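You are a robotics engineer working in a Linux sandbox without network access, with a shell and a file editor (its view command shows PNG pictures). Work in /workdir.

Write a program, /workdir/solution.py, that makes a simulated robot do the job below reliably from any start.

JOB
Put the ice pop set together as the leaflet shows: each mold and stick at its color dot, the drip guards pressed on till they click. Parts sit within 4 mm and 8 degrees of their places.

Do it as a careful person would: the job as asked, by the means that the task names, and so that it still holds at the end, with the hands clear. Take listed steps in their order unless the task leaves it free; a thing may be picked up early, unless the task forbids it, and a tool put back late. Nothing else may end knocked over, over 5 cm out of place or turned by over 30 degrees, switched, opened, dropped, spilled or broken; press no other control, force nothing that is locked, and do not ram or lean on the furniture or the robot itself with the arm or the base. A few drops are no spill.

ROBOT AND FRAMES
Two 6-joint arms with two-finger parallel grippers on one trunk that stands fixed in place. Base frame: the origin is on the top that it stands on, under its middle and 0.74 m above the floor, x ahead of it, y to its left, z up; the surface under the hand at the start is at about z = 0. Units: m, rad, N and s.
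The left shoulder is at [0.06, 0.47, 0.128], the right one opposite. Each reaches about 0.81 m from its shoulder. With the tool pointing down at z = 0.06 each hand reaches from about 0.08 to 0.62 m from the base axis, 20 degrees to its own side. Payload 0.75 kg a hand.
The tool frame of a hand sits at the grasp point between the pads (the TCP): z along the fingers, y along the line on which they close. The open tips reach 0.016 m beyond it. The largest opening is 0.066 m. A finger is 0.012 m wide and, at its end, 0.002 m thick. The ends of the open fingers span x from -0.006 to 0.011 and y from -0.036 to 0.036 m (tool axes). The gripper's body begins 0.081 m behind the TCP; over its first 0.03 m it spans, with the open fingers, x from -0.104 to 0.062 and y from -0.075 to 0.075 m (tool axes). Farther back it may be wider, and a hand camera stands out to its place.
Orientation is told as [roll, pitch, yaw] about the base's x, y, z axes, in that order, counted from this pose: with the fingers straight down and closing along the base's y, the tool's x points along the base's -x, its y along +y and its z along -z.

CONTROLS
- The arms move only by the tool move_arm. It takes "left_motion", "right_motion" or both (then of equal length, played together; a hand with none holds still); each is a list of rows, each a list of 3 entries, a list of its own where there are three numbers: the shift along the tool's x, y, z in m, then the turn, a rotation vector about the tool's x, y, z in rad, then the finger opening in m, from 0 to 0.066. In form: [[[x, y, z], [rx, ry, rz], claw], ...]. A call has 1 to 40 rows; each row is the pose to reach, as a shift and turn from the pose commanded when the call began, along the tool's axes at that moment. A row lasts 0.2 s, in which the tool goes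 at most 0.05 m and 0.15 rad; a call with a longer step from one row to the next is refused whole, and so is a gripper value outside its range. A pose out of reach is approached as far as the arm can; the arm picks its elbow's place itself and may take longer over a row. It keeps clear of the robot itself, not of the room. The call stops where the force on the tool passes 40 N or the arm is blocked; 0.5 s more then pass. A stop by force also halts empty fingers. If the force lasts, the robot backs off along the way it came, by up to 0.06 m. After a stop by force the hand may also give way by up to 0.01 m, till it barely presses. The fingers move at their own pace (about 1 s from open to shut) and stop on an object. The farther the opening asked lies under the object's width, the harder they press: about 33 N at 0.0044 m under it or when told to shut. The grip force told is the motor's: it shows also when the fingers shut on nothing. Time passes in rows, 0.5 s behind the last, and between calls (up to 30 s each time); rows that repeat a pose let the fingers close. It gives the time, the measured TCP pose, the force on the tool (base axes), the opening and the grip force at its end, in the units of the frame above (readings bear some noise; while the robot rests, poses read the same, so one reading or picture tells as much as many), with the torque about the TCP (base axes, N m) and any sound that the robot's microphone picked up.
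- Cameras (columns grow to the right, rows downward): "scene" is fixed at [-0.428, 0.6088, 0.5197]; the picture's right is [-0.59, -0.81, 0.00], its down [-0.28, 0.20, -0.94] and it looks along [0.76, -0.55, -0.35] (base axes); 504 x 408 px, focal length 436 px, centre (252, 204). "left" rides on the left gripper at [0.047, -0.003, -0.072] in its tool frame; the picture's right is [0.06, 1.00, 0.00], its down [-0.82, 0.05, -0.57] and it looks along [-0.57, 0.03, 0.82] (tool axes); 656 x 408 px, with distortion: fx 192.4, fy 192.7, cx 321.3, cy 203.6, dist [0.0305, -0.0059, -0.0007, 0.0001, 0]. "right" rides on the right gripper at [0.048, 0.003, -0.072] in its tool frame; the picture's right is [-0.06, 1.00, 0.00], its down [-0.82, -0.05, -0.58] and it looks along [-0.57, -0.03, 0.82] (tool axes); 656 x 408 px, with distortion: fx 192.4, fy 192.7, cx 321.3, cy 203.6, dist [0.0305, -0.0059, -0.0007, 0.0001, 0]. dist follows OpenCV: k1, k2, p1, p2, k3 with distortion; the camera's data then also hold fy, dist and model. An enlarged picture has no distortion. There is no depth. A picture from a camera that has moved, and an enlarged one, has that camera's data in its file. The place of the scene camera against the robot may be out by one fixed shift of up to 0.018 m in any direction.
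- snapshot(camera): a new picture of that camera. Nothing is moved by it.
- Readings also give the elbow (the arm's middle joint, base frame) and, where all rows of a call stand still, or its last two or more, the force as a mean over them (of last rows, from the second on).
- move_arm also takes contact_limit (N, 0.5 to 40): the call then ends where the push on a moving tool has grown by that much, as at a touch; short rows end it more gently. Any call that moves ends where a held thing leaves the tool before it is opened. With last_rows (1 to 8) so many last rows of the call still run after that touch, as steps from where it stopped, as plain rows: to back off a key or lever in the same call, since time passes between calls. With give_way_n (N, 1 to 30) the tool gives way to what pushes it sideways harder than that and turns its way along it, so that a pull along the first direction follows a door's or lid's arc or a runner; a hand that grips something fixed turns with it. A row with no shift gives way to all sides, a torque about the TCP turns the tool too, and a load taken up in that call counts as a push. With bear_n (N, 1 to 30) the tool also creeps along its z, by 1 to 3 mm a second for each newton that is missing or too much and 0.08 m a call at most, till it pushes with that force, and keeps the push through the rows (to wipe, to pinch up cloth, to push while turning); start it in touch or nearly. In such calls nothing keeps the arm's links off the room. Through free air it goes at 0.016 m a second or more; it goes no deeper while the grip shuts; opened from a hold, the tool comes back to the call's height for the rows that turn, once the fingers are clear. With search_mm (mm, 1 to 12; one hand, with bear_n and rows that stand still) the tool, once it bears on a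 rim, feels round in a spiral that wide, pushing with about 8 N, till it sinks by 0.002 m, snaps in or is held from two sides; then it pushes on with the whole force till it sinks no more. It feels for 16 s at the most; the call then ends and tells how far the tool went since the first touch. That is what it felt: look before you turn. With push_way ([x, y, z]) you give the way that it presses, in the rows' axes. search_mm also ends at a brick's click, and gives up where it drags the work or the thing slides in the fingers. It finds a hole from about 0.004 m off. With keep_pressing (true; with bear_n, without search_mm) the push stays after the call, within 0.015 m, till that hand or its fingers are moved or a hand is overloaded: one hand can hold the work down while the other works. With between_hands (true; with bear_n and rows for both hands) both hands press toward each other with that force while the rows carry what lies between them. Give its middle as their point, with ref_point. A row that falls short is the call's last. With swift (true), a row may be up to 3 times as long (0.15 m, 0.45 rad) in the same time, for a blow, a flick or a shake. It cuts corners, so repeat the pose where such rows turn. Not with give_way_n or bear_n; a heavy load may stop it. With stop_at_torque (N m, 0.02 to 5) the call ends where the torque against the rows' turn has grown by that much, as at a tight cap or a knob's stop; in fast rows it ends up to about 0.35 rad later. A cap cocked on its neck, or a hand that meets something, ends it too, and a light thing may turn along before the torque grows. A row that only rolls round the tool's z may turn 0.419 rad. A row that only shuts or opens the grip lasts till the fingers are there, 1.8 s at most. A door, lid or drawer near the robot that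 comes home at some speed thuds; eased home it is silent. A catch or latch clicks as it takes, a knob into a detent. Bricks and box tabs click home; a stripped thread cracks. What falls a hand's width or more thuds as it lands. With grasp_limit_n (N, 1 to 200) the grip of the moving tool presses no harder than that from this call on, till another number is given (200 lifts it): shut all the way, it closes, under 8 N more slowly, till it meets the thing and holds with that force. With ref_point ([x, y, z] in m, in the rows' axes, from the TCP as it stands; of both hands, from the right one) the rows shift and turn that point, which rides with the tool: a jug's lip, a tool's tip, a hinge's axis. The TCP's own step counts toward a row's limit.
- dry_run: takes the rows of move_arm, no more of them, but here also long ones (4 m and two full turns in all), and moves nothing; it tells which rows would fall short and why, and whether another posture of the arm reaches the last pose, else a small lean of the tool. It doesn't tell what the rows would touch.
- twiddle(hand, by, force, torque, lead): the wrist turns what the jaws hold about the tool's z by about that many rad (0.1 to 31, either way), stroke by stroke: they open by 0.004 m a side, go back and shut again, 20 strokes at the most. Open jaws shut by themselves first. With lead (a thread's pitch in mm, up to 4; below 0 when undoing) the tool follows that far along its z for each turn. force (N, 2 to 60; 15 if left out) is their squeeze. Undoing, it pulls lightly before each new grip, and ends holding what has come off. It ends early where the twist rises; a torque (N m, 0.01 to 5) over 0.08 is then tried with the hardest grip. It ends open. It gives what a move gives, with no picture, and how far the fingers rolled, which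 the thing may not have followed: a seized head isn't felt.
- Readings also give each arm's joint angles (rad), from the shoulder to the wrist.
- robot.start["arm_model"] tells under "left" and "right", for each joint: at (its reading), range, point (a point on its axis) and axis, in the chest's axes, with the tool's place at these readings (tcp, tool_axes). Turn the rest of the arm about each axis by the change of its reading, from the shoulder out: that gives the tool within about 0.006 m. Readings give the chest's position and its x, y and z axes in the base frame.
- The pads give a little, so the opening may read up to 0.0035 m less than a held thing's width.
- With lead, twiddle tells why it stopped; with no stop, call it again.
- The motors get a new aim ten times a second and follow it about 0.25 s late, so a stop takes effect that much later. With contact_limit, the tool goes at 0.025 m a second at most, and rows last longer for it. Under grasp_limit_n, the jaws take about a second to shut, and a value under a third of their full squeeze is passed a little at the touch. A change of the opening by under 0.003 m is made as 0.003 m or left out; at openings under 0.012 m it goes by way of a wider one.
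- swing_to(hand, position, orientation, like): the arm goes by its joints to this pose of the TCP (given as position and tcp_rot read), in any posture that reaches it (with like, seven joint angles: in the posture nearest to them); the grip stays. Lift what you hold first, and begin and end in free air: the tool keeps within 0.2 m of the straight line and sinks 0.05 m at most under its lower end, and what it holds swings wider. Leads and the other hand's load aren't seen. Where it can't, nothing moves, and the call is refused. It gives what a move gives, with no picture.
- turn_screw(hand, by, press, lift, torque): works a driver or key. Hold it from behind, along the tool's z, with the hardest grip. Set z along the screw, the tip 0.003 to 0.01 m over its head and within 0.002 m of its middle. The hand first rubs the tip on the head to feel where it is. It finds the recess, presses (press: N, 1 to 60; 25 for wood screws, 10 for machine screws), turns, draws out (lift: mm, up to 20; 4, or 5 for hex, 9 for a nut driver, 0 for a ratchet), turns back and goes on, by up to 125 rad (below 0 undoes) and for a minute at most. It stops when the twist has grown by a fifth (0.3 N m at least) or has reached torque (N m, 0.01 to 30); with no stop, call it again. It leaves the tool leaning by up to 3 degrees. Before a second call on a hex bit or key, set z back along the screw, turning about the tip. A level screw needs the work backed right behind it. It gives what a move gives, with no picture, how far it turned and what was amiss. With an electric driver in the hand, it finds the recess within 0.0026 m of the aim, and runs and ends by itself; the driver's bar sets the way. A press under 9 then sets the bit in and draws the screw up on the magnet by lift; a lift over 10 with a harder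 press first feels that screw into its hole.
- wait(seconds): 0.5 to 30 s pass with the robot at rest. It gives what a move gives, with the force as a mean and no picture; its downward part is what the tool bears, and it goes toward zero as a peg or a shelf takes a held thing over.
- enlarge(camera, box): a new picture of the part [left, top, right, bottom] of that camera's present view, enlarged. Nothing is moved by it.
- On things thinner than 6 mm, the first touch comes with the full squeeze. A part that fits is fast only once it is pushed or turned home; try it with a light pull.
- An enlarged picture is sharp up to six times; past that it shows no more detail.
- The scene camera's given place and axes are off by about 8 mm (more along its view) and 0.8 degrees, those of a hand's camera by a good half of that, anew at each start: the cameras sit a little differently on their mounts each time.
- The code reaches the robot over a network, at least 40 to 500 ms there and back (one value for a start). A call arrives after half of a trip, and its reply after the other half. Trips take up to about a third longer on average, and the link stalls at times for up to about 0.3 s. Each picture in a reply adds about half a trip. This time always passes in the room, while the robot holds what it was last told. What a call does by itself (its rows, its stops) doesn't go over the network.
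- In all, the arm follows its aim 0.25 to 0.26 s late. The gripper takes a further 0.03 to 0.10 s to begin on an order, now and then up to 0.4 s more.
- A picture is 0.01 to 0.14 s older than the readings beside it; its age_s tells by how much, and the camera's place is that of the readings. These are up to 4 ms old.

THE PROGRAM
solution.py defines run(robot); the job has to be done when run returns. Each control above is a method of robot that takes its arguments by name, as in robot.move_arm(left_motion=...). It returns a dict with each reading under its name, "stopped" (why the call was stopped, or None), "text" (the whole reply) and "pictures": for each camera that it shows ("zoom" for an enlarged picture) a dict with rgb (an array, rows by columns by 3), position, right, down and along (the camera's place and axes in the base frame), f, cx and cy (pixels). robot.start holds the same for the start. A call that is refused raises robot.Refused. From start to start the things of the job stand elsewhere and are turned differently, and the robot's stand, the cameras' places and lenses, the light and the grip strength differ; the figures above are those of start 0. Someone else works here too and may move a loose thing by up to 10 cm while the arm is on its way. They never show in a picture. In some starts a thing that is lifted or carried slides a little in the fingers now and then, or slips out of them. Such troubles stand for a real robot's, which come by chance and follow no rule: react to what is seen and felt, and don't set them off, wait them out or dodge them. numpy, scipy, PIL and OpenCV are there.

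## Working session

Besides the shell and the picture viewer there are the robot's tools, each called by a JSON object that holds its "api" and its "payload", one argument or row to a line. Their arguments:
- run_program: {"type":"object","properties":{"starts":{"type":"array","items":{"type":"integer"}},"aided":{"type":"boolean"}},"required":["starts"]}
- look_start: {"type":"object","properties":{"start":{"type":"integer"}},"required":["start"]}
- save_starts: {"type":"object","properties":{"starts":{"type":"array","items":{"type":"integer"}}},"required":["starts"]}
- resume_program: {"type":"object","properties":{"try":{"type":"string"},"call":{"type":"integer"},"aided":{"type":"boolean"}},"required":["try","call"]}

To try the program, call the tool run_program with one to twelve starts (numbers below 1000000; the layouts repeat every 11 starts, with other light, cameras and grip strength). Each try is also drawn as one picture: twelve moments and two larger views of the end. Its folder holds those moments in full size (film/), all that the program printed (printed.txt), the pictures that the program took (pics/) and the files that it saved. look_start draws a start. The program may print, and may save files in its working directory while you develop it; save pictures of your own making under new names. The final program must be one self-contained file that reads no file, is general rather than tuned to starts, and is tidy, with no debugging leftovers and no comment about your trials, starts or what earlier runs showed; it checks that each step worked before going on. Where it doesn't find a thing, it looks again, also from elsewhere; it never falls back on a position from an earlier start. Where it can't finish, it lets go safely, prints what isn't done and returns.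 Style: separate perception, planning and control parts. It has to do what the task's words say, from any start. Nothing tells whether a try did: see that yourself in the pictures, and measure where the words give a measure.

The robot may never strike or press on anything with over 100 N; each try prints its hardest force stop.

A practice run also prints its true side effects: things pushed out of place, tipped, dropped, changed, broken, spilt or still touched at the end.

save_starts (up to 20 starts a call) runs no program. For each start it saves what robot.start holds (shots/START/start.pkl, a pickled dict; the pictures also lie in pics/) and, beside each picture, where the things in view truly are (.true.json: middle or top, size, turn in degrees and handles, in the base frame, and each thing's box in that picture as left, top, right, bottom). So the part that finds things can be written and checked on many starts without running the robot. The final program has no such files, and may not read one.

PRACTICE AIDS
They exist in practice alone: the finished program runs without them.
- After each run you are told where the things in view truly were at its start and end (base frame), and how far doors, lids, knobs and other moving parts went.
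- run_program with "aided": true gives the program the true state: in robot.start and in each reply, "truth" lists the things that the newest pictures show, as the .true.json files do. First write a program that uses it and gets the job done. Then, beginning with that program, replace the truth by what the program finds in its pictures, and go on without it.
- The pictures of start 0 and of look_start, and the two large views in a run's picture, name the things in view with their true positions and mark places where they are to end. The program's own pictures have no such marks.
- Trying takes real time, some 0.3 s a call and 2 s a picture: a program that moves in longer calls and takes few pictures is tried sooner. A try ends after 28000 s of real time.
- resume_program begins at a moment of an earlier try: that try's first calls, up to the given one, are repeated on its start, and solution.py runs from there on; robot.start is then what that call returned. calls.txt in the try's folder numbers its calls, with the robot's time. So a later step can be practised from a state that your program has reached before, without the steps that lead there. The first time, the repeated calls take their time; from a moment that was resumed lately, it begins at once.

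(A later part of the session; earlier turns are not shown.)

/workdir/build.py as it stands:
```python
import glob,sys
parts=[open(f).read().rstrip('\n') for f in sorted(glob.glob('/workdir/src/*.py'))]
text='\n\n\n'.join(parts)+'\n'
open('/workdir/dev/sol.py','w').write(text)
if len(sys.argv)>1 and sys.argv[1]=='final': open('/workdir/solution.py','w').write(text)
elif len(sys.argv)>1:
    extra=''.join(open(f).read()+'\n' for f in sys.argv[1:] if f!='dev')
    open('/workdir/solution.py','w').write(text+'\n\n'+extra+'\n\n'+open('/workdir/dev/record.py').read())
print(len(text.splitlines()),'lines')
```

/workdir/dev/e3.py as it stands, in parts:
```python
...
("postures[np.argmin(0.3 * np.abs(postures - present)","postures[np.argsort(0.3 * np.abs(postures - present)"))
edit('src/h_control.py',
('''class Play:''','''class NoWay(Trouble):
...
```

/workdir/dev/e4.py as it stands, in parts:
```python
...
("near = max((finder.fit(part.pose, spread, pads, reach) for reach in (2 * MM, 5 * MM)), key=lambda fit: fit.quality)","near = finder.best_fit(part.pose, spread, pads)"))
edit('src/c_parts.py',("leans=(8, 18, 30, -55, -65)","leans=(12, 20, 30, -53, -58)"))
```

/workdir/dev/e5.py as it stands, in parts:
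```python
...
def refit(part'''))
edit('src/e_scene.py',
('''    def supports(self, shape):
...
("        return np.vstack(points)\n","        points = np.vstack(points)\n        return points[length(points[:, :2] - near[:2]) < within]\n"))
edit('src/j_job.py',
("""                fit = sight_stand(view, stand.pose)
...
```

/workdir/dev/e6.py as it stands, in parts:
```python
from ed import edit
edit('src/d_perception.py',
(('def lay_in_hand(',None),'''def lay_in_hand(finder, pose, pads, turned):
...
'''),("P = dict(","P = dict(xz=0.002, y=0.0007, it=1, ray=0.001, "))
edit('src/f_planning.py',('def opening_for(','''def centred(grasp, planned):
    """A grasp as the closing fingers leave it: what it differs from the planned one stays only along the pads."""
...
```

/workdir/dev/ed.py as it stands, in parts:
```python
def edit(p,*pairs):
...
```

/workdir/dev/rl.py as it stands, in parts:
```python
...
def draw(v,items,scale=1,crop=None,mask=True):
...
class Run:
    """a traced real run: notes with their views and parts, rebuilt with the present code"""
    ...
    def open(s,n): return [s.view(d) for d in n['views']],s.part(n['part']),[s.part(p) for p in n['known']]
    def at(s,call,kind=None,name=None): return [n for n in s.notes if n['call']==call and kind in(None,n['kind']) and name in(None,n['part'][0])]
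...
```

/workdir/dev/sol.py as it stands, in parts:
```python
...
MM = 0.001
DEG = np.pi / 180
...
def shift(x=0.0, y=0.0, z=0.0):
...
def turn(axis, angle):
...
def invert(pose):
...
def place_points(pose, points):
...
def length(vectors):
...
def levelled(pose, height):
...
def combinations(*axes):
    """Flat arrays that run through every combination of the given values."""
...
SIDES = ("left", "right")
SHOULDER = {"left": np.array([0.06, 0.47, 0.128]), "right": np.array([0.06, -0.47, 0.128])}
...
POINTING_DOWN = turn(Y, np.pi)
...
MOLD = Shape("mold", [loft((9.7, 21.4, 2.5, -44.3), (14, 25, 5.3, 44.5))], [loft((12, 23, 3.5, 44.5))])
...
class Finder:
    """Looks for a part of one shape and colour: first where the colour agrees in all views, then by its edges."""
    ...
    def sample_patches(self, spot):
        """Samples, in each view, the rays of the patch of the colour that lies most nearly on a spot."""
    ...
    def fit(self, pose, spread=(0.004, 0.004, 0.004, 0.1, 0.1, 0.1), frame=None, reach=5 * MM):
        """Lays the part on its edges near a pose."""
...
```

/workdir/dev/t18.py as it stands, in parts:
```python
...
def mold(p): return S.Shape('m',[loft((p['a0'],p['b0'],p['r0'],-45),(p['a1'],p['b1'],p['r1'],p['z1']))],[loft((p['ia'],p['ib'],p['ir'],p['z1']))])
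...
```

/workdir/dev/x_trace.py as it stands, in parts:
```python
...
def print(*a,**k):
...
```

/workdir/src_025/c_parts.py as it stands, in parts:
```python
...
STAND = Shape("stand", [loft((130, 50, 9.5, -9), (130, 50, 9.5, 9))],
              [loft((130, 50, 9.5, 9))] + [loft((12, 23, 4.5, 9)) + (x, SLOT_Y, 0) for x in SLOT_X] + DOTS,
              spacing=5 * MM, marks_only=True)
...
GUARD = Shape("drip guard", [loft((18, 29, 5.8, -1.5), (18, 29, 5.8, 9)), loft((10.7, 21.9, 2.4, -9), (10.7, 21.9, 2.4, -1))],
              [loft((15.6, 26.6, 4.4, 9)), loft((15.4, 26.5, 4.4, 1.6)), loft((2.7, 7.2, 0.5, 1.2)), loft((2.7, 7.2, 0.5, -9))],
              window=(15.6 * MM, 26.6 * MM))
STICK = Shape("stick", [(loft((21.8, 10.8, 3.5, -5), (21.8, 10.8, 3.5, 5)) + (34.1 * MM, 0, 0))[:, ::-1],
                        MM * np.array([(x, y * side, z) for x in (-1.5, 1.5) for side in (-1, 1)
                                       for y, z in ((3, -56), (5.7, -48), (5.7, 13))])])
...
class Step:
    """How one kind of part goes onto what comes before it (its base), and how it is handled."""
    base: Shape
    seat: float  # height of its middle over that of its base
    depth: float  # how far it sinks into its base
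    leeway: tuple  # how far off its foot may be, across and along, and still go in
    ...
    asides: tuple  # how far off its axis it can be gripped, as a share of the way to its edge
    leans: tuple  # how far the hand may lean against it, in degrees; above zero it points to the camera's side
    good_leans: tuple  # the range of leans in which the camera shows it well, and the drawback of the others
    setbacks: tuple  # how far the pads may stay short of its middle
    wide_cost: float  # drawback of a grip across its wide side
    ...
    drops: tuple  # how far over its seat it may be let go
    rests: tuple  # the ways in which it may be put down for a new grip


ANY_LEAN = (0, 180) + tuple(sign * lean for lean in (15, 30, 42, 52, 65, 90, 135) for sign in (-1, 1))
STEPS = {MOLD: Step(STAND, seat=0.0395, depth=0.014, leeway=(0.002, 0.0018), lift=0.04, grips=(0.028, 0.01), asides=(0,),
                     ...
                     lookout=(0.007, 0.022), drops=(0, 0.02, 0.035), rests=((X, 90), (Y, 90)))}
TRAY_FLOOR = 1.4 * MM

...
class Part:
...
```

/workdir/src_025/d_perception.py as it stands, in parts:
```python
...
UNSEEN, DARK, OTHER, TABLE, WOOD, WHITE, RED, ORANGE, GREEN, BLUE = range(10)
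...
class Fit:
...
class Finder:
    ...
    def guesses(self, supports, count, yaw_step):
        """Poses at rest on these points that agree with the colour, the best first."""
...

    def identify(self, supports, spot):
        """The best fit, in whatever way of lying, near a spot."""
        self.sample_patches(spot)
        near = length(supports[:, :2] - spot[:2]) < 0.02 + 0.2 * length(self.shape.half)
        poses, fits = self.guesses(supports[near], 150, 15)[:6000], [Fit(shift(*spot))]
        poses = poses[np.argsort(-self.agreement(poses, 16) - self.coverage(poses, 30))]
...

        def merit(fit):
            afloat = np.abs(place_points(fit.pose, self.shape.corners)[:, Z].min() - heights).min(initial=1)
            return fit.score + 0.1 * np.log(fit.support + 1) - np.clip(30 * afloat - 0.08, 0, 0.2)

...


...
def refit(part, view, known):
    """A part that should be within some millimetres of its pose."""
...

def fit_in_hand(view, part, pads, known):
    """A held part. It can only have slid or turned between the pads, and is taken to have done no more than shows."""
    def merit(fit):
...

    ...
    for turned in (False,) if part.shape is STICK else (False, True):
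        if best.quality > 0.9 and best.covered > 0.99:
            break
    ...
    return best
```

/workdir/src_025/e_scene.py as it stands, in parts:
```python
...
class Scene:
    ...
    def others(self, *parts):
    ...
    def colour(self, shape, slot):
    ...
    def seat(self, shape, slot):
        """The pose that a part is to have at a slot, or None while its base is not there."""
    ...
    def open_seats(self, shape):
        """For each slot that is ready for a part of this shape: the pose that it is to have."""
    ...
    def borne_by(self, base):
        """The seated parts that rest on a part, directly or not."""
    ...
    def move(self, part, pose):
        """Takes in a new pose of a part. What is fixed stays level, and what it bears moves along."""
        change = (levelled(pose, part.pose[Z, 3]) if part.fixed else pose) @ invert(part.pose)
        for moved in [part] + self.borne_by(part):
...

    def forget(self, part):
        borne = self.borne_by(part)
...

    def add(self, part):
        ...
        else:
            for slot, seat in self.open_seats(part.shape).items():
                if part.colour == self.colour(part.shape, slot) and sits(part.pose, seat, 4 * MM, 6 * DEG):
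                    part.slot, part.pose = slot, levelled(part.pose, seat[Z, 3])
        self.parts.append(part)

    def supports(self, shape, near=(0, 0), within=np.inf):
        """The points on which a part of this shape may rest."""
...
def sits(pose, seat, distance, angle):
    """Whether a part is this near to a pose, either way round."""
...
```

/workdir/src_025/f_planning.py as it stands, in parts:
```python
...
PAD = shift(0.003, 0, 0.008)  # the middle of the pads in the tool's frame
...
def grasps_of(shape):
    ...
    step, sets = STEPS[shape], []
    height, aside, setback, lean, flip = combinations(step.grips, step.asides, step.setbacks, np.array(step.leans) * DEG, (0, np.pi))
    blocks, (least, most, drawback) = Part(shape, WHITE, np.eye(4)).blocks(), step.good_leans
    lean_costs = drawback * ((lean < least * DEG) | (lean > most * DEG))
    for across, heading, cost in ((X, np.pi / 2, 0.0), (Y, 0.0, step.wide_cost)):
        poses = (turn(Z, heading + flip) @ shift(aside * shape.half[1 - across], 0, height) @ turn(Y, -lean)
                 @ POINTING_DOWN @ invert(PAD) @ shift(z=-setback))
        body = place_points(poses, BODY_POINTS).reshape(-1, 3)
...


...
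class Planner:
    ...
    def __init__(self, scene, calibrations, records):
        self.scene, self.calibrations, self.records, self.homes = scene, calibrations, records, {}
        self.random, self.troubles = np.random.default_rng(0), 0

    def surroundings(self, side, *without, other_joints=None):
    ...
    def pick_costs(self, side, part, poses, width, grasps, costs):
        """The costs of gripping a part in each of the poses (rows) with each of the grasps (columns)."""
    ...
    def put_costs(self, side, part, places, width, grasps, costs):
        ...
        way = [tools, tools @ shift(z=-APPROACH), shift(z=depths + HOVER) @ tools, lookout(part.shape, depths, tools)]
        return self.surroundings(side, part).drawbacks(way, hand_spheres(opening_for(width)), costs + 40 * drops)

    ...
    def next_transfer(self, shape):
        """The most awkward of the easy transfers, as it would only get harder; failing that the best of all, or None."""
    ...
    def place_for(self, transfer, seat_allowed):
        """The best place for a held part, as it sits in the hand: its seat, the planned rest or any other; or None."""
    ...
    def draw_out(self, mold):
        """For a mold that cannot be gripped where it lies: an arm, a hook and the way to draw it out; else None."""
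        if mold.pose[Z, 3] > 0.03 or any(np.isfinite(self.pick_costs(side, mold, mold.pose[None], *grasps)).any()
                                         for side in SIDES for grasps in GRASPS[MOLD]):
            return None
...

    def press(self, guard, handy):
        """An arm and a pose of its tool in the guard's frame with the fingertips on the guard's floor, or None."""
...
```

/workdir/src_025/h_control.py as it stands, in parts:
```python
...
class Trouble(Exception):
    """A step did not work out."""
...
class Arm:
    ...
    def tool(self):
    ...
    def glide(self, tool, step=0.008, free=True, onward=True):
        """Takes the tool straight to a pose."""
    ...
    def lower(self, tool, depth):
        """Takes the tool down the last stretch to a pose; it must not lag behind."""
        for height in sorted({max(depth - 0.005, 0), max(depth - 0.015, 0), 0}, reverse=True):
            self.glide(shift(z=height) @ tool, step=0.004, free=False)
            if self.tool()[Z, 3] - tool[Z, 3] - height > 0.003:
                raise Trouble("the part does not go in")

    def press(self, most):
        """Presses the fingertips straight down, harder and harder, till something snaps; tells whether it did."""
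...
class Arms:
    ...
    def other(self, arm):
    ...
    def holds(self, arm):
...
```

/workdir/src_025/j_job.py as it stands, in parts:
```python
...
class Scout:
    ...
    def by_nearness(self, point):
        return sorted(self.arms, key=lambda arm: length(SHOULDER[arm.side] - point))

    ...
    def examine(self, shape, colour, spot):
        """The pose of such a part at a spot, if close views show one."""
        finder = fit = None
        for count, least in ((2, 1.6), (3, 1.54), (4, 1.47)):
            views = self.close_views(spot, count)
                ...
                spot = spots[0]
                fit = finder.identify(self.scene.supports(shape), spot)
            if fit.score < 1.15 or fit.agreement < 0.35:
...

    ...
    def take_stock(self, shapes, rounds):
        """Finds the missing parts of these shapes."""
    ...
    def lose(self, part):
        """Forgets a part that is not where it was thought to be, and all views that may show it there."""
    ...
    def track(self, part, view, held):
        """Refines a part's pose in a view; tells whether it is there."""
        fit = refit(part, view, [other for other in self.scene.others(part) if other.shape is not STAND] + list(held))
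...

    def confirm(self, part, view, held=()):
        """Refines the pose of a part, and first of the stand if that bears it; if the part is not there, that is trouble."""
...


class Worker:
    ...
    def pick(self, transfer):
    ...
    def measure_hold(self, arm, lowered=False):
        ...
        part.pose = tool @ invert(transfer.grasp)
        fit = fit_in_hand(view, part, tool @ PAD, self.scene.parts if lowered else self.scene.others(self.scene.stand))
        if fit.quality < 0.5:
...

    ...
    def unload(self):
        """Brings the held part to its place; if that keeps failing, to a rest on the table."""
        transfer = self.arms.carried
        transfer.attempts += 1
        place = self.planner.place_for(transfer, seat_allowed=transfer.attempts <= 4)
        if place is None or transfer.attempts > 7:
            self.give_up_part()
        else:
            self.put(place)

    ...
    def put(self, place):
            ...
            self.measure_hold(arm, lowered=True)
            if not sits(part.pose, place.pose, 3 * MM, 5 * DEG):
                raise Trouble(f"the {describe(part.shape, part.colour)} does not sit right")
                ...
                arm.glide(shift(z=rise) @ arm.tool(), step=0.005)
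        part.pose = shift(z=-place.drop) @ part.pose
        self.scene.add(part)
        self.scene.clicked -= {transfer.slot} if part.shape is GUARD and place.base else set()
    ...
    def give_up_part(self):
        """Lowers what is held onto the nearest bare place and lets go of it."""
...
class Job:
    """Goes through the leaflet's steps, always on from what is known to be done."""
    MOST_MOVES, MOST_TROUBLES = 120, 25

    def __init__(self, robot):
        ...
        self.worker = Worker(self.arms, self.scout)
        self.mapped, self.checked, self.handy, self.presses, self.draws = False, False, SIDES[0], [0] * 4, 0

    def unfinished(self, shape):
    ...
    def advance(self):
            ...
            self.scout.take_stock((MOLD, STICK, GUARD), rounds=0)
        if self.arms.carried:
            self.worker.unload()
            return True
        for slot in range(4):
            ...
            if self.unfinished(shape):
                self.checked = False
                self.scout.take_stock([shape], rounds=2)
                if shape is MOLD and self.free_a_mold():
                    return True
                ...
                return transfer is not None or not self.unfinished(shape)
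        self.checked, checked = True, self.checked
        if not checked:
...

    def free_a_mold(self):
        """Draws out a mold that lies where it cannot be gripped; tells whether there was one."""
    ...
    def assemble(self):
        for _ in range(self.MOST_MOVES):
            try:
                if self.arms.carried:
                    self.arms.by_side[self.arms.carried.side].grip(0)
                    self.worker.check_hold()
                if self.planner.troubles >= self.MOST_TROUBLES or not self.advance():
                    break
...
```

```bash
cd /workdir; cat > dev/t96.py <<'E'
import re,glob,sys,numpy as np,collections
D=collections.defaultdict(list)
for f in sorted(glob.glob('/workdir/runs/%s_start*/trace.txt'%sys.argv[1])):
    if f.split('start')[1].split('/')[0] in sys.argv[2:]: continue
    held=None; seen=0
    for l in open(f):
        m=re.match(r' *\d+ #(\d+) +in hand',l)
        if m: held=m.group(1)
        m=re.match(r' *\d+ #(\d+) +refit (.*?) q([\d.]+) f([\d.]+).* n(\d+) d (\S+) (\S+) (\S+) deg (\S+) (\S+) (\S+)',l)
        if m and m.group(1)==held:
            D[m.group(2).split()[-1]].append([float(x) for x in m.groups()[2:]])
for k,v in D.items():
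    v=np.array(v); print(k,len(v))
    for a,b in ((0,20),(20,30),(30,40),(40,50),(50,60),(60,80),(80,120),(120,1000)):
        s=v[(v[:,2]>=a)&(v[:,2]<b)]
        if len(s): d=np.hypot(s[:,3],s[:,4]); print('  n %d-%d: %d  q %.2f min %.2f  d rms %.2f max %.1f yaw rms %.2f'%(a,b,len(s),s[:,0].mean(),s[:,0].min(),np.sqrt((d**2).mean()),d.max(),np.sqrt((s[:,8]**2).mean())))
E
python dev/t96.py 025 10 14 17
```

```text
stand 227
  n 30-40: 5  q 0.91 min 0.87  d rms 0.52 max 0.6 yaw rms 0.24
  n 40-50: 6  q 0.92 min 0.84  d rms 0.68 max 1.2 yaw rms 0.12
  n 50-60: 3  q 0.91 min 0.87  d rms 0.68 max 1.1 yaw rms 0.13
  n 60-80: 14  q 0.91 min 0.88  d rms 0.61 max 1.6 yaw rms 0.10
  n 80-120: 24  q 0.91 min 0.83  d rms 0.40 max 0.6 yaw rms 0.10
  n 120-1000: 175  q 0.90 min 0.77  d rms 0.42 max 1.3 yaw rms 0.09
mold 79
  n 0-20: 35  q 0.75 min 0.58  d rms 0.83 max 2.7 yaw rms 0.20
  n 20-30: 3  q 0.84 min 0.83  d rms 1.72 max 3.0 yaw rms 0.32
  n 30-40: 4  q 0.88 min 0.87  d rms 2.38 max 2.9 yaw rms 0.29
  n 40-50: 6  q 0.86 min 0.81  d rms 0.40 max 0.7 yaw rms 0.22
  n 50-60: 3  q 0.81 min 0.81  d rms 0.65 max 1.0 yaw rms 0.38
  n 60-80: 22  q 0.91 min 0.88  d rms 0.41 max 0.8 yaw rms 0.41
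  n 80-120: 6  q 0.92 min 0.89  d rms 1.43 max 2.8 yaw rms 0.27
guard 71
  n 80-120: 2  q 0.81 min 0.80  d rms 0.74 max 0.8 yaw rms 0.25
  n 120-1000: 69  q 0.87 min 0.70  d rms 0.49 max 1.3 yaw rms 0.22
```

```bash
cd /workdir; cat dev/rl.py | head -90; grep -n "identify orange mold" runs/025_start6/trace.txt runs/025_start17/trace.txt | cut -c1-200; cat dev/t83.py
```

```text
import pickle, numpy as np, cv2, os, glob, sol as S
np.set_printoptions(precision=3,suppress=True,linewidth=170)
def load(run):
    L=pickle.load(open(f'/workdir/runs/{run}/log.pkl','rb'))
    files=sorted((f for f in glob.glob(f'/workdir/runs/{run}/pics/*.png') if not os.path.basename(f).startswith('000_')),key=lambda f:int(os.path.basename(f).split('_')[0])); it=iter(files)
    for i,(n,k,r) in enumerate(L):
        if isinstance(r,dict):
            for c,p in r.get('pictures',{}).items(): p['file']=f'/workdir/runs/{run}/pics/000_{c}.png' if i==0 else next(it)
    return L
def picture(run,L,i,cam=None):
    ps=L[i][2]['pictures']; cam=cam or list(ps)[0]; p=dict(ps[cam])
    p['rgb']=np.ascontiguousarray(cv2.imread(p['file'])[...,::-1]); return p
def pinhole(p):
    if 'dist' not in p: return p
    K=np.array([[p['f'],0,p['cx']-.5],[0,p['fy'],p['cy']-.5],[0,0,1]]); f=p['f']*1.25
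    K2=np.array([[f,0,327.5],[0,f,f*1.02-.5],[0,0,1]])
    m=cv2.initUndistortRectifyMap(K,np.array(p['dist']),None,K2,(656,408),cv2.CV_32FC1)
    q={k:v for k,v in p.items() if k not in('dist','fy')}; q.update(rgb=cv2.remap(p['rgb'],*m,cv2.INTER_CUBIC,borderMode=cv2.BORDER_REPLICATE),f=f,cx=328,cy=f*1.02); return q
from scipy.spatial.transform import Rotation
def readpose(r,h): return S.make_pose(Rotation.from_euler('xyz',r[h+'_tcp_rot']).as_matrix(),r[h+'_position'])@S.POINTING_DOWN
def joints_of(r,h):
    a=S.Arm.__new__(S.Arm); a.side=h; a.link=type('L',(),dict(readings=r)); return a.joints()
def dataset(run,byread=True):
    L=load(run); st=L[0][2]; cal={h:S.Calibration(h,S.invert(readpose(st,h))@S.camera_pose(st['pictures'][h]),S.Palette()) for h in S.SIDES}; V=[]; last=st; truth={}
    for i,(n,k,r) in enumerate(L):
        if not isinstance(r,dict): continue
        if 'left_position' in r: last=r
        for t in r.get('truth') or []: truth[t['name'],tuple(t['centre'])]=t
        if n in('snapshot','enlarge') and k['camera']!='scene':
            h=k['camera']; p=pinhole(picture(run,L,i)); v=S.View(p,cal[h],joints_of(last,h) if byread else S.solve_joints(h,S.camera_pose(p)@S.invert(cal[h].mount)),last[h+'_opening']); v.zoom=n=='enlarge'; v.index=i; v.side=h; V.append(v)
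    return cal,V,list(truth.values())
def draw(v,items,scale=1,crop=None,mask=True):
    im=v.rgb.copy()
    if mask:
        c,_=cv2.findContours(v.free,cv2.RETR_LIST,cv2.CHAIN_APPROX_NONE); cv2.drawContours(im,c,-1,(0,255,255),1)
    im=cv2.resize(im,None,fx=scale,fy=scale,interpolation=cv2.INTER_CUBIC); allu=[]
    for sh,T in items:
        tc=S.invert(v.camera)@T; i,o=sh.edges_seen(S.invert(tc)[:3,3]); u=(v.pixels(S.place_points(tc,sh.points[i]))+.5)*scale-.5; allu.append(u)
        for a in u:
            if np.abs(a).max()<1e4: cv2.circle(im,tuple(np.round(a*16).astype(int)),14,(255,0,255),-1,cv2.LINE_AA,4)
    if crop:
        u=np.vstack(allu); c=((u.min(0)+u.max(0))/2).astype(int); w,h=crop; x=int(np.clip(c[0]-w//2,0,max(0,im.shape[1]-w))); y=int(np.clip(c[1]-h//2,0,max(0,im.shape[0]-h))); im=im[y:y+h,x:x+w]
    return np.ascontiguousarray(im)
def text(im,t): cv2.putText(im,t,(4,14),0,.45,(0,0,0),3); cv2.putText(im,t,(4,14),0,.45,(255,255,0),1); return im
def calibrated_dataset(run):
    cal,V,truth=dataset(run,False); e=pickle.load(open(f'/workdir/runs/{run}/notes.pkl','rb'))[-1]
    for h in cal: cal[h].adopt(e[h])
    for v in V: v.update()
    return cal,V,truth
LC=np.array([(0,0,0),(40,40,40),(255,0,255),(90,160,130),(170,130,60),(255,255,255),(255,0,0),(255,140,0),(0,255,0),(0,80,255)],np.uint8)
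def survey_dataset(run):
    cal,V,truth=dataset(run,False); e,T=pickle.load(open(f'/workdir/dev/cal_{run}.pkl','rb'))
    for h in cal: cal[h].adopt(e[h])
    for v in V: v.update()
    st=[t for t in truth if t['name']=='ice pop stand'][0]
    return cal,V,truth,T,T@S.invert(S.shift(*st['centre'])@S.turn(2,st['yaw']*S.DEG))
def mapimage(scene,scale=3):
    g=scene.ground; im=np.zeros(g.bare.shape+(3,),np.uint8); im[g.inward>0]=(120,120,120); im[g.bare>0]=(90,170,130); im[g.tall<0]=(255,80,80); im[(g.tall<0)&(g.inward<0)]=(90,0,0)
    im[S.cells_under(g.boards,0)]=(190,150,80); im[S.cells_under([b for b in S.FIXED_BLOCKS if b.pose[2,3]<.1],0)]=0
    for p in scene.parts: im[S.cells_under(p.blocks(),0)]=LC[p.colour]
    return cv2.resize(np.ascontiguousarray(im[::-1,::-1][20:230,30:330]),None,fx=scale,fy=scale,interpolation=cv2.INTER_NEAREST)
def both(v,*a):
    import copy
    w=copy.copy(v); w.rgb=LC[v.labels]; return [draw(v,*a),draw(w,*a)]
class Run:
    """a traced real run: notes with their views and parts, rebuilt with the present code"""
    def __init__(s,run):
        s.run=run=os.path.basename(sorted(glob.glob(f'/workdir/runs/{run}*'))[0]); s.L=load(run); s.notes=pickle.load(open(f'/workdir/runs/{run}/notes.pkl','rb')); st=s.L[0][2]
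        s.mount={h:S.invert(readpose(st,h))@S.camera_pose(st['pictures'][h]) for h in S.SIDES}
    def view(s,d):
        pal=S.Palette(); pal.table,pal.white=d['table'],d['white']
        v=S.View(picture(s.run,s.L,d['call']),S.Calibration(d['side'],s.mount[d['side']],pal,d['errors']),d['joints'],d['opening']); v.call=d['call']; return v
    def part(s,p): return S.Part({x.name:x for x in (S.STAND,S.MOLD,S.GUARD,S.STICK)}[p[0]],*p[1:])
    def open(s,n): return [s.view(d) for d in n['views']],s.part(n['part']),[s.part(p) for p in n['known']]
    def at(s,call,kind=None,name=None): return [n for n in s.notes if n['call']==call and kind in(None,n['kind']) and name in(None,n['part'][0])]
    def truth(s,call,name): return [t for t in s.L[call][2].get('truth') or [] if name in t['name']]
runs/025_start6/trace.txt:23: 195 #76 identify orange mold at 51 40 44: 46 47 23 tilt 89 q0.79 f0.66 a0.53 c0.92 n200 views 2 (5.6s)
runs/025_start6/trace.txt:24: 202 #78 identify orange mold at 51 40 44: 46 48 24 tilt 89 q0.76 f0.74 a0.62 c0.92 n274 views 3 (3.5s)
runs/025_start6/trace.txt:25: 210 #80 identify orange mold at 36 60 44: 43 50 32 tilt 100 q0.70 f0.82 a0.73 c0.94 n282 views 4 (12.2s)
runs/025_start17/trace.txt:39: 210 #76 identify orange mold at 51 40 44: 46 47 23 tilt 89 q0.69 f0.66 a0.53 c0.90 n175 views 2 (6.4s)
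runs/025_start17/trace.txt:40: 218 #78 identify orange mold at 51 40 44: 42 51 42 tilt 56 q0.53 f0.76 a0.65 c0.97 n203 views 3 (9.1s)
runs/025_start17/trace.txt:41: 226 #80 identify orange mold at 51 40 44: 42 50 36 tilt 105 q0.66 f0.73 a0.65 c0.95 n267 views 4 (20.1s)
runs/025_start17/trace.txt:42: 226 #80 identify orange mold at 51 40 44: 42 50 36 tilt 106 q0.65 f0.67 a0.57 c0.94 n200 views 3 (9.0s)
runs/025_start17/trace.txt:43: 226 #80 identify orange mold at 55 41 44: 42 50 38 tilt 107 q0.69 f0.72 a0.61 c0.95 n211 views 3 (10.7s)
runs/025_start17/trace.txt:44: 240 #82 identify orange mold at 51 40 44: 42 50 35 tilt 105 q0.66 f0.73 a0.64 c0.94 n263 views 4 (18.8s)
runs/025_start17/trace.txt:45: 240 #82 identify orange mold at 55 41 44: 47 48 24 tilt 88 q0.62 f0.68 a0.58 c0.93 n224 views 3 (13.4s)
runs/025_start17/trace.txt:46: 250 #84 identify orange mold at 51 40 44: 42 50 36 tilt 105 q0.65 f0.72 a0.63 c0.95 n253 views 4 (21.7s)
runs/025_start17/trace.txt:60: 347 #107 identify orange mold at 73 32 36: 47 47 25 tilt 88 q0.64 f0.68 a0.54 c0.93 n168 views 2 (2.6s)
runs/025_start17/trace.txt:61: 347 #107 identify orange mold at 51 40 44: 42 49 33 tilt 103 q0.65 f0.71 a0.61 c0.94 n200 views 3 (3.6s)
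runs/025_start17/trace.txt:62: 377 #110 identify orange mold at 51 40 44: 47 48 24 tilt 88 q0.66 f0.76 a0.64 c0.94 n314 views 4 (6.1s)
runs/025_start17/trace.txt:63: 377 #110 identify orange mold at 51 40 44: 45 47 24 tilt 89 q0.67 f0.87 a0.73 c0.97 n222 views 3 (4.4s)
runs/025_start17/trace.txt:64: 377 #110 identify orange mold at 51 40 44: 47 48 24 tilt 88 q0.64 f0.78 a0.66 c0.94 n306 views 4 (5.3s)
runs/025_start17/trace.txt:65: 377 #110 identify orange mold at 51 40 44: 46 48 24 tilt 88 q0.70 f0.88 a0.72 c0.98 n197 views 3 (3.7s)
runs/025_start17/trace.txt:66: 377 #110 identify orange mold at 51 40 44: 45 47 24 tilt 89 q0.67 f0.87 a0.73 c0.97 n222 views 3 (5.9s)
runs/025_start17/trace.txt:67: 377 #110 identify orange mold at 51 40 44: 47 48 24 tilt 88 q0.64 f0.78 a0.66 c0.94 n306 views 4 (5.3s)
runs/025_start17/trace.txt:68: 416 #116 identify orange mold at 45 46 44: 49 46 40 tilt 114 q0.62 f0.68 a0.54 c0.95 n135 views 2 (2.3s)
runs/025_start17/trace.txt:69: 424 #118 identify orange mold at 68 28 23: 47 48 24 tilt 89 q0.67 f0.68 a0.56 c0.91 n226 views 3 (4.9s)
runs/025_start17/trace.txt:70: 432 #120 identify orange mold at 68 28 23: 47 48 23 tilt 89 q0.68 f0.75 a0.63 c0.93 n308 views 4 (5.7s)
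runs/025_start17/trace.txt:71: 432 #120 identify orange mold at 68 33 23: 46 47 24 tilt 88 q0.69 f0.85 a0.70 c0.97 n239 views 3 (4.3s)
runs/025_start17/trace.txt:72: 432 #120 identify orange mold at 68 28 23: 47 48 23 tilt 89 q0.68 f0.75 a0.63 c0.94 n308 views 4 (5.6s)
runs/025_start17/trace.txt:73: 473 #130 identify orange mold at 68 33 23: 46 47 24 tilt 88 q0.69 f0.85 a0.70 c0.97 n239 views 3 (8.8s)
runs/025_start17/trace.txt:74: 473 #130 identify orange mold at 68 28 23: 47 48 23 tilt 89 q0.68 f0.75 a0.63 c0.94 n308 views 4 (8.5s)
runs/025_start17/trace.txt:75: 473 #130 identify orange mold at 39 43 26: 46 47 22 tilt 88 q0.82 f0.86 a0.66 c0.97 n194 views 2 (5.5s)
runs/025_start17/trace.txt:77: 533 #145 identify orange mold at 75 101 44: 80 90 25 tilt 90 q0.87 f0.77 a0.60 c1.00 n164 views 2 (2.6s)
import pickle,numpy as np
rows=sum((pickle.load(open(f'out/t71_{i}.pkl','rb')) for i in (0,1)),[])
print(len(rows))
for name in ('mold','stick','drip guard'):
    R=[r for r in rows if r['name']==name]
    for r in R:
        d=r['d']; r['s']=r['q']+.5*(r['a']+r['c'])
        r['near']=d is not None and np.linalg.norm(d)<.014
        r['ok']=r['near'] and abs(r['dtilt'])<12 and (abs(r['dyaw'])<15 or 60<abs(r['dtilt']+0) or True)
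    T=[r for r in R if r['ok']]; F=[r for r in R if not r['ok']]
    print(name,len(T),len(F),'true s pct',np.percentile([r['s'] for r in T],[0,2,5,25,50]).round(2),'q',np.percentile([r['q'] for r in T],[0,2,5,25,50]).round(2),'n min',min(r['n'] for r in T).round())
    f=lambda r:'%s #%d nv%d s%.2f q%.2f a%.2f c%.2f f%.2f n%.0f %s d%s dt%s dy%s'%(r['run'][4:],r['call'],r['nv'],r['s'],r['q'],r['a'],r['c'],r['f'],r['n'],'CLASH' if r['clash'] else '',None if r['d'] is None else (r['d']*1000).round(),None if r['d'] is None else round(r['dtilt']),None if r['d'] is None else round(r['dyaw']))
    print(' lowest true:'); [print('   ',f(r)) for r in sorted(T,key=lambda r:r['s'])[:7]]
    print(' highest false:'); [print('   ',f(r)) for r in sorted(F,key=lambda r:-r['s'])[:9]]
    print(' true clash',sum(r['clash'] for r in T))
```

```bash
cd /workdir/dev; python ../build.py >/dev/null; cat > t97.py <<'E'
import rl,sol as S,numpy as np,cv2
R=rl.Run('025_start6')
n3=R.at(78,'identify')[0]; n4=R.at(80,'identify')[0]
V,p,known=R.open(n4)
F=S.Finder(S.MOLD,S.ORANGE,V,known); F.sample_patches(p.pose[:3,3])
ims=[]
for pose in (n3['pose'],n4['pose']):
    f=F.fit(pose); print(np.round(f.pose[:3,3]*1000),'q%.2f a%.2f c%.2f n%.0f s%.2f'%(f.quality,f.agreement,f.covered,f.support,f.score), 'low',S.place_points(f.pose,S.MOLD.corners)[:,2].min())
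    ims.append(np.hstack([rl.draw(v,[(S.MOLD,f.pose)],1.5,(330,300)) for v in V]))
print(np.unique(n4['sup'][:,2].round(3)))
cv2.imwrite('/workdir/pics/a.png',np.vstack(ims)[...,::-1])
E
python t97.py
```

```text
[46. 48. 23.] q0.74 a0.66 c0.92 n339 s1.53 low -0.00055014173421317
[43. 50. 32.] q0.72 a0.72 c0.94 n291 s1.55 low -0.0007982563470283408
[0.    0.008 0.024]
```

View /workdir/pics/a.png

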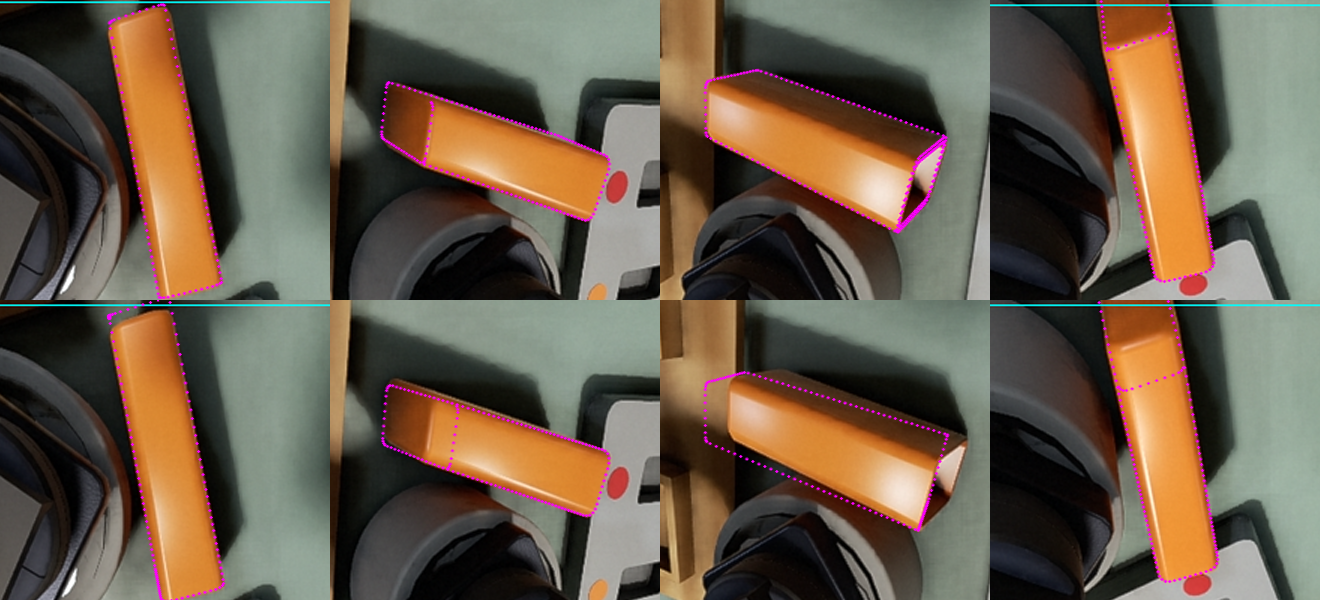

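```bash
cd /workdir/dev; python t83.py 2>&1 | cut -c1-150; cat t71.py
```

```text
350
mold 142 0 true s pct [1.49 1.58 1.59 1.67 1.74] q [0.71 0.72 0.75 0.82 0.88] n min 174.0
 lowest true:
    start6 #75 nv2 s1.49 q0.79 a0.53 c0.89 f0.66 n200  d[-3. -1.  0.] dt0 dy0
    start5 #70 nv2 s1.52 q0.79 a0.62 c0.84 f0.82 n216  d[-1. -1. -5.] dt1 dy-1
    start18 #80 nv2 s1.57 q0.81 a0.53 c1.00 f0.65 n230  d[-6.  0.  0.] dt1 dy0
    start14 #1184 nv3 s1.58 q0.71 a0.77 c0.97 f0.98 n248  d[-0. -0. -1.] dt3 dy1
    start2 #72 nv3 s1.58 q0.72 a0.72 c0.99 f0.85 n292  d[ 1. -0. -1.] dt1 dy-1
    start14 #1182 nv2 s1.59 q0.75 a0.70 c0.98 f0.98 n174  d[ 0. -1. -1.] dt4 dy1
    start4 #73 nv2 s1.59 q0.78 a0.66 c0.96 f0.86 n218  d[8. 0. 0.] dt1 dy-1
 highest false:
 true clash 0
stick 87 5 true s pct [1.5  1.53 1.54 1.67 1.73] q [0.63 0.71 0.73 0.84 0.9 ] n min 51.0
 lowest true:
    start16 #78 nv2 s1.50 q0.84 a0.43 c0.88 f0.96 n78 CLASH d[-0. -1. -1.] dt0 dy0
    start7 #89 nv3 s1.52 q0.63 a0.79 c1.00 f0.89 n119  d[0. 2. 1.] dt1 dy1
    start18 #91 nv2 s1.53 q0.71 a0.71 c0.92 f0.84 n87  d[ 2. -1. -3.] dt1 dy1
    start14 #83 nv2 s1.53 q0.84 a0.57 c0.80 f0.98 n80 CLASH d[ 1.  2. -2.] dt0 dy4
    start4 #82 nv2 s1.54 q0.74 a0.60 c1.00 f0.72 n54  d[ 4. -5. -5.] dt2 dy0
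    start14 #85 nv2 s1.54 q0.80 a0.50 c0.98 f0.62 n109  d[ 2.  3. -1.] dt0 dy3
    start14 #87 nv3 s1.54 q0.76 a0.56 c1.00 f0.65 n155  d[ 2.  3. -0.] dt1 dy3
 highest false:
    start10 #88 nv2 s1.62 q0.88 a0.47 c1.00 f0.69 n31  d[17. -3. -4.] dt16 dy-1
    start14 #78 nv3 s1.46 q0.76 a0.72 c0.67 f0.99 n58 CLASH d[-159.  386.  -13.] dt21 dy-80
    start14 #80 nv4 s1.41 q0.77 a0.66 c0.62 f0.85 n90 CLASH d[-158.  388.  -13.] dt17 dy74
    start3 #75 nv2 s1.33 q0.67 a0.33 c0.99 f0.64 n68  d[-137.  416.   55.] dt109 dy2
    start9 #80 nv3 s1.26 q0.74 a0.53 c0.52 f0.93 n63 CLASH d[-88. 371.  -6.] dt17 dy-83
 true clash 3
drip guard 113 3 true s pct [1.24 1.55 1.57 1.63 1.71] q [0.61 0.63 0.64 0.71 0.82] n min 135.0
 lowest true:
    start0 #313 nv2 s1.24 q0.63 a0.59 c0.63 f0.95 n135  d[10.  2.  5.] dt-4 dy90
    start3 #94 nv3 s1.55 q0.61 a0.89 c0.98 f0.98 n394  d[ 1. -0.  2.] dt0 dy0
    start14 #701 nv3 s1.55 q0.63 a0.89 c0.96 f0.97 n412  d[2. 1. 2.] dt1 dy1
    start3 #92 nv2 s1.55 q0.64 a0.86 c0.96 f0.98 n276  d[1. 2. 4.] dt1 dy0
    start14 #703 nv4 s1.57 q0.63 a0.90 c0.97 f0.97 n531  d[2. 1. 2.] dt0 dy1
    start14 #703 nv4 s1.57 q0.63 a0.90 c0.97 f0.97 n530  d[2. 1. 2.] dt0 dy1
    start3 #96 nv4 s1.57 q0.63 a0.91 c0.97 f0.97 n518  d[0. 0. 2.] dt1 dy0
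 highest false:
    start14 #890 nv2 s1.46 q0.68 a0.77 c0.79 f0.98 n251  d[-148.  403.  -84.] dt16 dy-62
    start14 #896 nv3 s1.36 q0.62 a0.85 c0.64 f0.96 n245  d[-170.  387.  -68.] dt127 dy21
    start14 #370 nv2 s1.07 q0.58 a0.66 c0.33 f0.87 n222  d[-317.  162.   12.] dt72 dy30
 true clash 0
"""identify with the present code on recorded calls, labelled by truth"""
from maps import *
import time
rows=[]
for run in runs('022','023')[int(sys.argv[1])::2]:
    R=rl.Run(run); seen=set()
    for n in R.notes:
        if n['kind']!='identify' or n['part'][0]=='stand' or n['q']<.56: continue
        key=(n['part'][:2],tuple(v['call'] for v in n['views']),tuple((n['pose'][:2,3]*50).round()))
        if key in seen: continue
        seen.add(key); V,p,k=R.open(n); F=Finder(p.shape,p.colour,V,k); t0=time.time(); f=F.identify(n['sup'],p.pose[:3,3])
        T=[t for v in V for t in R.truth(v.call,p.shape.name.split()[-1]) if 'board' not in t['name']]; tilt=np.degrees(np.arccos(f.pose[2,2]))
        t=min(T,key=lambda t:length(f.pose[:3,3]-t['centre']),default=None)
        rows.append(dict(run=run,call=n['call'],name=p.shape.name,colour=p.colour,nv=len(V),q=f.quality,a=f.agreement,c=f.covered,f=f.filled,n=f.support,oq=n['q'],pose=f.pose,clash=bool(F.clashes(f.pose[None])[0]),dt=time.time()-t0,
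            d=None if t is None else f.pose[:3,3]-t['centre'],dtilt=None if t is None else tilt-t['tilt'],dyaw=None if t is None else (np.degrees(heading_of(f.pose))-t['yaw']+90)%180-90))
    pickle.dump(rows,open('out/t71_%s.pkl'%sys.argv[1],'wb'))
```

```bash
cd /workdir/dev; cat > /tmp/e1.py <<'E'
from ed import edit
edit('src/e_scene.py',
(("        change = (levelled(pose, part.pose[Z, 3]) if part.fixed","    def forget"),
'''        pose = levelled(pose, part.pose[Z, 3]) if part.fixed else pose
        for rider in self.borne_by(part):
            rider.pose = levelled(pose @ invert(part.pose) @ rider.pose, rider.pose[Z, 3])
        part.pose = pose

'''),
(("            for slot, seat in self.open_seats(part.shape).items():\n                if part.colour","        self.parts.append(part)"),
'''            for slot, seat in self.open_seats(part.shape).items():
                if part.colour == self.colour(part.shape, slot) and sits(part.pose, seat, 6 * MM, 8 * DEG):
                    part.slot, part.pose = slot, levelled(part.pose, seat[Z, 3])
                elif part.shape is GUARD and slot in self.clicked and sits(part.pose, seat, 0.015, np.inf):
                    part.slot, part.pose = slot, seat
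'''))
edit('src/c_parts.py',
(("    leans: tuple  # how far the hand may lean","    setbacks: tuple"),
'''    leans: dict  # the hand's leans against it, in degrees, with their drawbacks; above zero it points to the camera's side
'''),
("    rests: tuple  # the ways in which it may be put down for a new grip\n",
 "    rests: tuple  # the ways in which it may be put down for a new grip\n    tries: int  # how often its seat is tried before it is put down for a new grip\n"),
(("ANY_LEAN = ","TRAY_FLOOR"),
'''# From some leans the camera looks straight into a mold's mouth, and cannot tell how it has turned between the pads.
MOLD_LEANS = {0: 0, 15: 0.1, 30: 0.1, 42: 0.3, 52: 0.3, 65: 0.3, 90: 0.75, 135: 0.75, 180: 0.75,
              -15: 0.75, -30: 2.5, -42: 2.5, -52: 2, -65: 1, -90: 0.75, -135: 0.75}
GUARD_LEANS = {lean: 0.15 * (lean < 0) for lean in MOLD_LEANS}
STICK_LEANS = {12: 0, 20: 0.1, 30: 0.3, -53: 0.25, -58: 0.25}
STEPS = {MOLD: Step(STAND, seat=0.0395, depth=0.014, leeway=(0.002, 0.0018), lift=0.04, grips=(0.028, 0.01), asides=(0,),
                    leans=MOLD_LEANS, setbacks=(0, 0.004, 0.008), wide_cost=0.4, lookout=(0.02, 0.035), drops=(0,),
                    rests=((X, 0), (Y, 87.2), (X, 87.7)), tries=4),
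         GUARD: Step(MOLD, seat=0.0475, depth=0.007, leeway=(0.0014, 0.0014), lift=0.03, grips=(0.004,), asides=(0, -0.45, 0.45),
                     leans=GUARD_LEANS, setbacks=(0, 0.003, 0.006, 0.0085, 0.011), wide_cost=1.0, lookout=(0.03, 0.035),
                     drops=(0,), rests=((X, 0), (Y, 90), (X, 90)), tries=4),
         STICK: Step(GUARD, seat=-0.011, depth=0.068, leeway=(0.001, 0.0025), lift=0.05, grips=(0.038,), asides=(0,),
                     leans=STICK_LEANS, setbacks=(0, 0.004, 0.008, 0.011), wide_cost=0.8, lookout=(0.007, 0.022),
                     drops=(0.003, 0.02, 0.035), rests=((X, 90), (Y, 90)), tries=9)}
'''))
edit('src/f_planning.py',
(("    height, aside, setback, lean, flip = ","    for across, heading, cost in"),
'''    height, aside, setback, lean, flip = combinations(step.grips, step.asides, step.setbacks, list(step.leans), (0, np.pi))
    blocks, lean_costs = Part(shape, WHITE, np.eye(4)).blocks(), np.array([step.leans[angle] for angle in lean])
'''),
("@ turn(Y, -lean)\n                 @ POINTING_DOWN @ invert(PAD)","@ turn(Y, -lean * DEG)\n                 @ POINTING_DOWN @ invert(PAD)"),
("        self.random, self.troubles = np.random.default_rng(0), 0\n","        self.random, self.troubles = np.random.default_rng(0), 0  # the troubles since the job last got on\n"),
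("        if mold.pose[Z, 3] > 0.03 or any(np.isfinite(self.pick_costs(side, mold, mold.pose[None], *grasps)).any()\n                                         for side",
 "        if abs(mold.pose[Z, Z]) > 0.4 or any(np.isfinite(self.pick_costs(side, mold, mold.pose[None], *grasps)).any()\n                                             for side"),
("costs + 40 * drops)","costs + 40 * (drops - drops.min()))"))
edit('src/d_perception.py',
('''    def identify(self, supports, spot):
        """The best fit, in whatever way of lying, near a spot."""''',
'''    def identify(self, supports, spot, hints=()):
        """The best fit, in whatever way of lying, near a spot; the hints are poses worth trying."""'''),
("poses, fits = self.guesses(supports[near], 150, 15)[:6000], [Fit(shift(*spot))]","poses, fits = self.guesses(supports[near], 150, 15)[:6000], [Fit(shift(*spot)), *map(self.fit, hints)]"),
("            return fit.score + 0.1 * np.log(fit.support + 1) - np.clip(30 * afloat - 0.08, 0, 0.2)",
 "            flat = self.shape.settled(fit.pose) is not None\n            return fit.score + 0.1 * np.log(fit.support + 1) + 0.06 * flat - np.clip(30 * afloat - 0.08, 0, 0.2)"),
('''def fit_in_hand(view, part, pads, known):
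    """A held part. It can only have slid or turned between the pads, and is taken to have done no more than shows."""''',
'''def fit_in_hand(view, part, pads, known, lowered):
    """A held part. It can only have slid or turned between the pads, and is taken to have done no more than shows.

    Once it is lowered into its base, less of it shows, and a fair fit will do.
    """'''),
("        if best.quality > 0.9 and best.covered > 0.99:","        if best.quality > 0.62 if lowered else best.quality > 0.9 and best.covered > 0.99:"))
edit('src/h_control.py',
(("        for height in sorted({max(depth - 0.005","    def press"),
'''        for height in sorted({max(depth - 0.005, 0), max(depth - 0.015, 0), 0}, reverse=True):
            self.glide(shift(z=height) @ tool, step=0.004, free=False)
            if depth and self.tool()[Z, 3] - tool[Z, 3] - height > (0.003 if height else min(depth / 2, 0.006)):
                raise Trouble("the part does not go in")

'''))
edit('src/j_job.py',
("        return sorted(self.arms, key=lambda arm: length(SHOULDER[arm.side] - point))",
 "        return sorted(self.arms, key=lambda arm: (self.arms.holds(arm), length(SHOULDER[arm.side] - point)))"),
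("        finder = fit = None\n        for count, least in ((2, 1.6), (3, 1.54), (4, 1.47)):","        finder = fit = None\n        for count, least in ((2, 1.6), (3, 1.53), (4, 1.43)):"),
("fit = finder.identify(self.scene.supports(shape), spot)","fit = finder.identify(self.scene.supports(shape), spot, [fit.pose] if fit else [])"),
(('        """Refines a part\'s pose in a view; tells whether it is there."""',"    def confirm"),
'''        """Tells whether a part is there in a view, and refines its pose if enough of it shows."""
        fit = refit(part, view, [other for other in self.scene.others(part) if other.shape is not STAND] + list(held))
        settled = part.shape is GUARD and part.slot in self.scene.clicked
        there = fit.quality > max(0.45 if settled else 0.55, 0.85 - 0.5 * fit.filled)
        if there and (fit.support > 42 or not part.fixed):
            self.scene.move(part, fit.pose)
        return there

'''),
("        fit = fit_in_hand(view, part, tool @ PAD, self.scene.parts if lowered else self.scene.others(self.scene.stand))",
 "        fit = fit_in_hand(view, part, tool @ PAD, self.scene.parts if lowered else self.scene.others(self.scene.stand), lowered)"),
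(("        transfer.attempts += 1","            self.give_up_part()"),
'''        transfer.attempts += 1
        surplus = transfer.attempts - STEPS[transfer.part.shape].tries
        place = self.planner.place_for(transfer, seat_allowed=surplus <= 0)
        if place is None or surplus > 3:
'''),
("            if not sits(part.pose, place.pose, 3 * MM, 5 * DEG):","            if not sits(part.pose, place.pose, min(place.depth / 2, 6 * MM) or 6 * MM, 7 * DEG):"),
("        part.pose = shift(z=-place.drop) @ part.pose\n","        part.pose = shift(z=place.pose[Z, 3] - place.drop - part.pose[Z, 3]) @ part.pose\n"),
("    MOST_MOVES, MOST_TROUBLES = 120, 25","    MOST_MOVES, MOST_TROUBLES = 140, 15"),
("        self.mapped, self.checked, self.handy, self.presses, self.draws = False, False, SIDES[0], [0] * 4, 0",
 "        self.mapped, self.checked, self.handy = False, False, SIDES[0]\n        self.presses, self.draws, self.dead_ends, self.most_done = [0] * 4, 0, 0, 0"),
("        if self.arms.carried:\n            self.worker.unload()",
 "        if self.arms.carried:\n            self.scout.take_stock(list(STEPS)[:list(STEPS).index(self.arms.carried.part.shape)], rounds=0)\n            self.worker.unload()"),
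(("                self.checked = False\n","        self.checked, checked"),
'''                self.checked = False
                return self.fetch(shape)
'''),
("    def free_a_mold(self):",
'''    def fetch(self, shape):
        """Picks up the next part of a shape; tells whether there is any point in going on."""
        self.scout.take_stock([shape], rounds=2)
        if not self.unfinished(shape) or shape is MOLD and self.free_a_mold():
            return True
        transfer = self.planner.next_transfer(shape)
        if transfer is None:
            self.dead_ends += 1
            for part in [part for part in self.scene.parts if part.shape is shape and not part.fixed]:
                self.scout.lose(part)
            for arm in self.arms:
                arm.record.unreached.clear()
            return self.dead_ends < 4
        self.handy = transfer.side
        self.worker.pick(transfer)
        return True

    def free_a_mold(self):'''),
("        for _ in range(self.MOST_MOVES):\n            try:\n",
 "        for _ in range(self.MOST_MOVES):\n            done = sum(part.fixed for part in self.scene.parts) + len(self.scene.clicked)\n            if done > self.most_done:\n                self.most_done, self.planner.troubles = done, 0\n            try:\n"))
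E
python /tmp/e1.py && python ../build.py && sed -n '/^class Job/,$p' ../src/j_job.py | head -75; cat all.sh
```

```text
#!/bin/bash
# all.sh tag "options" starts...
export OMP_NUM_THREADS=1 OPENBLAS_NUM_THREADS=1; tag=$1; opt=$2; shift; shift; mkdir -p out
printf '%s\n' "$@" | xargs -P 2 -I{} sh -c "timeout 900 python sim.py {} $opt > out/$tag{}.txt 2>&1"
for n in "$@"; do echo "== $n"; grep -E "Trouble|RESULT|Not done|Error|SLIPS|MOVED" out/$tag$n.txt | sed 's/np.float64//g' | cut -c1-200 | uniq -c | tail -8; doneTraceback (most recent call last):
  File "/tmp/e1.py", line 1, in <module>
    from ed import edit
ModuleNotFoundError: No module named 'ed'
```

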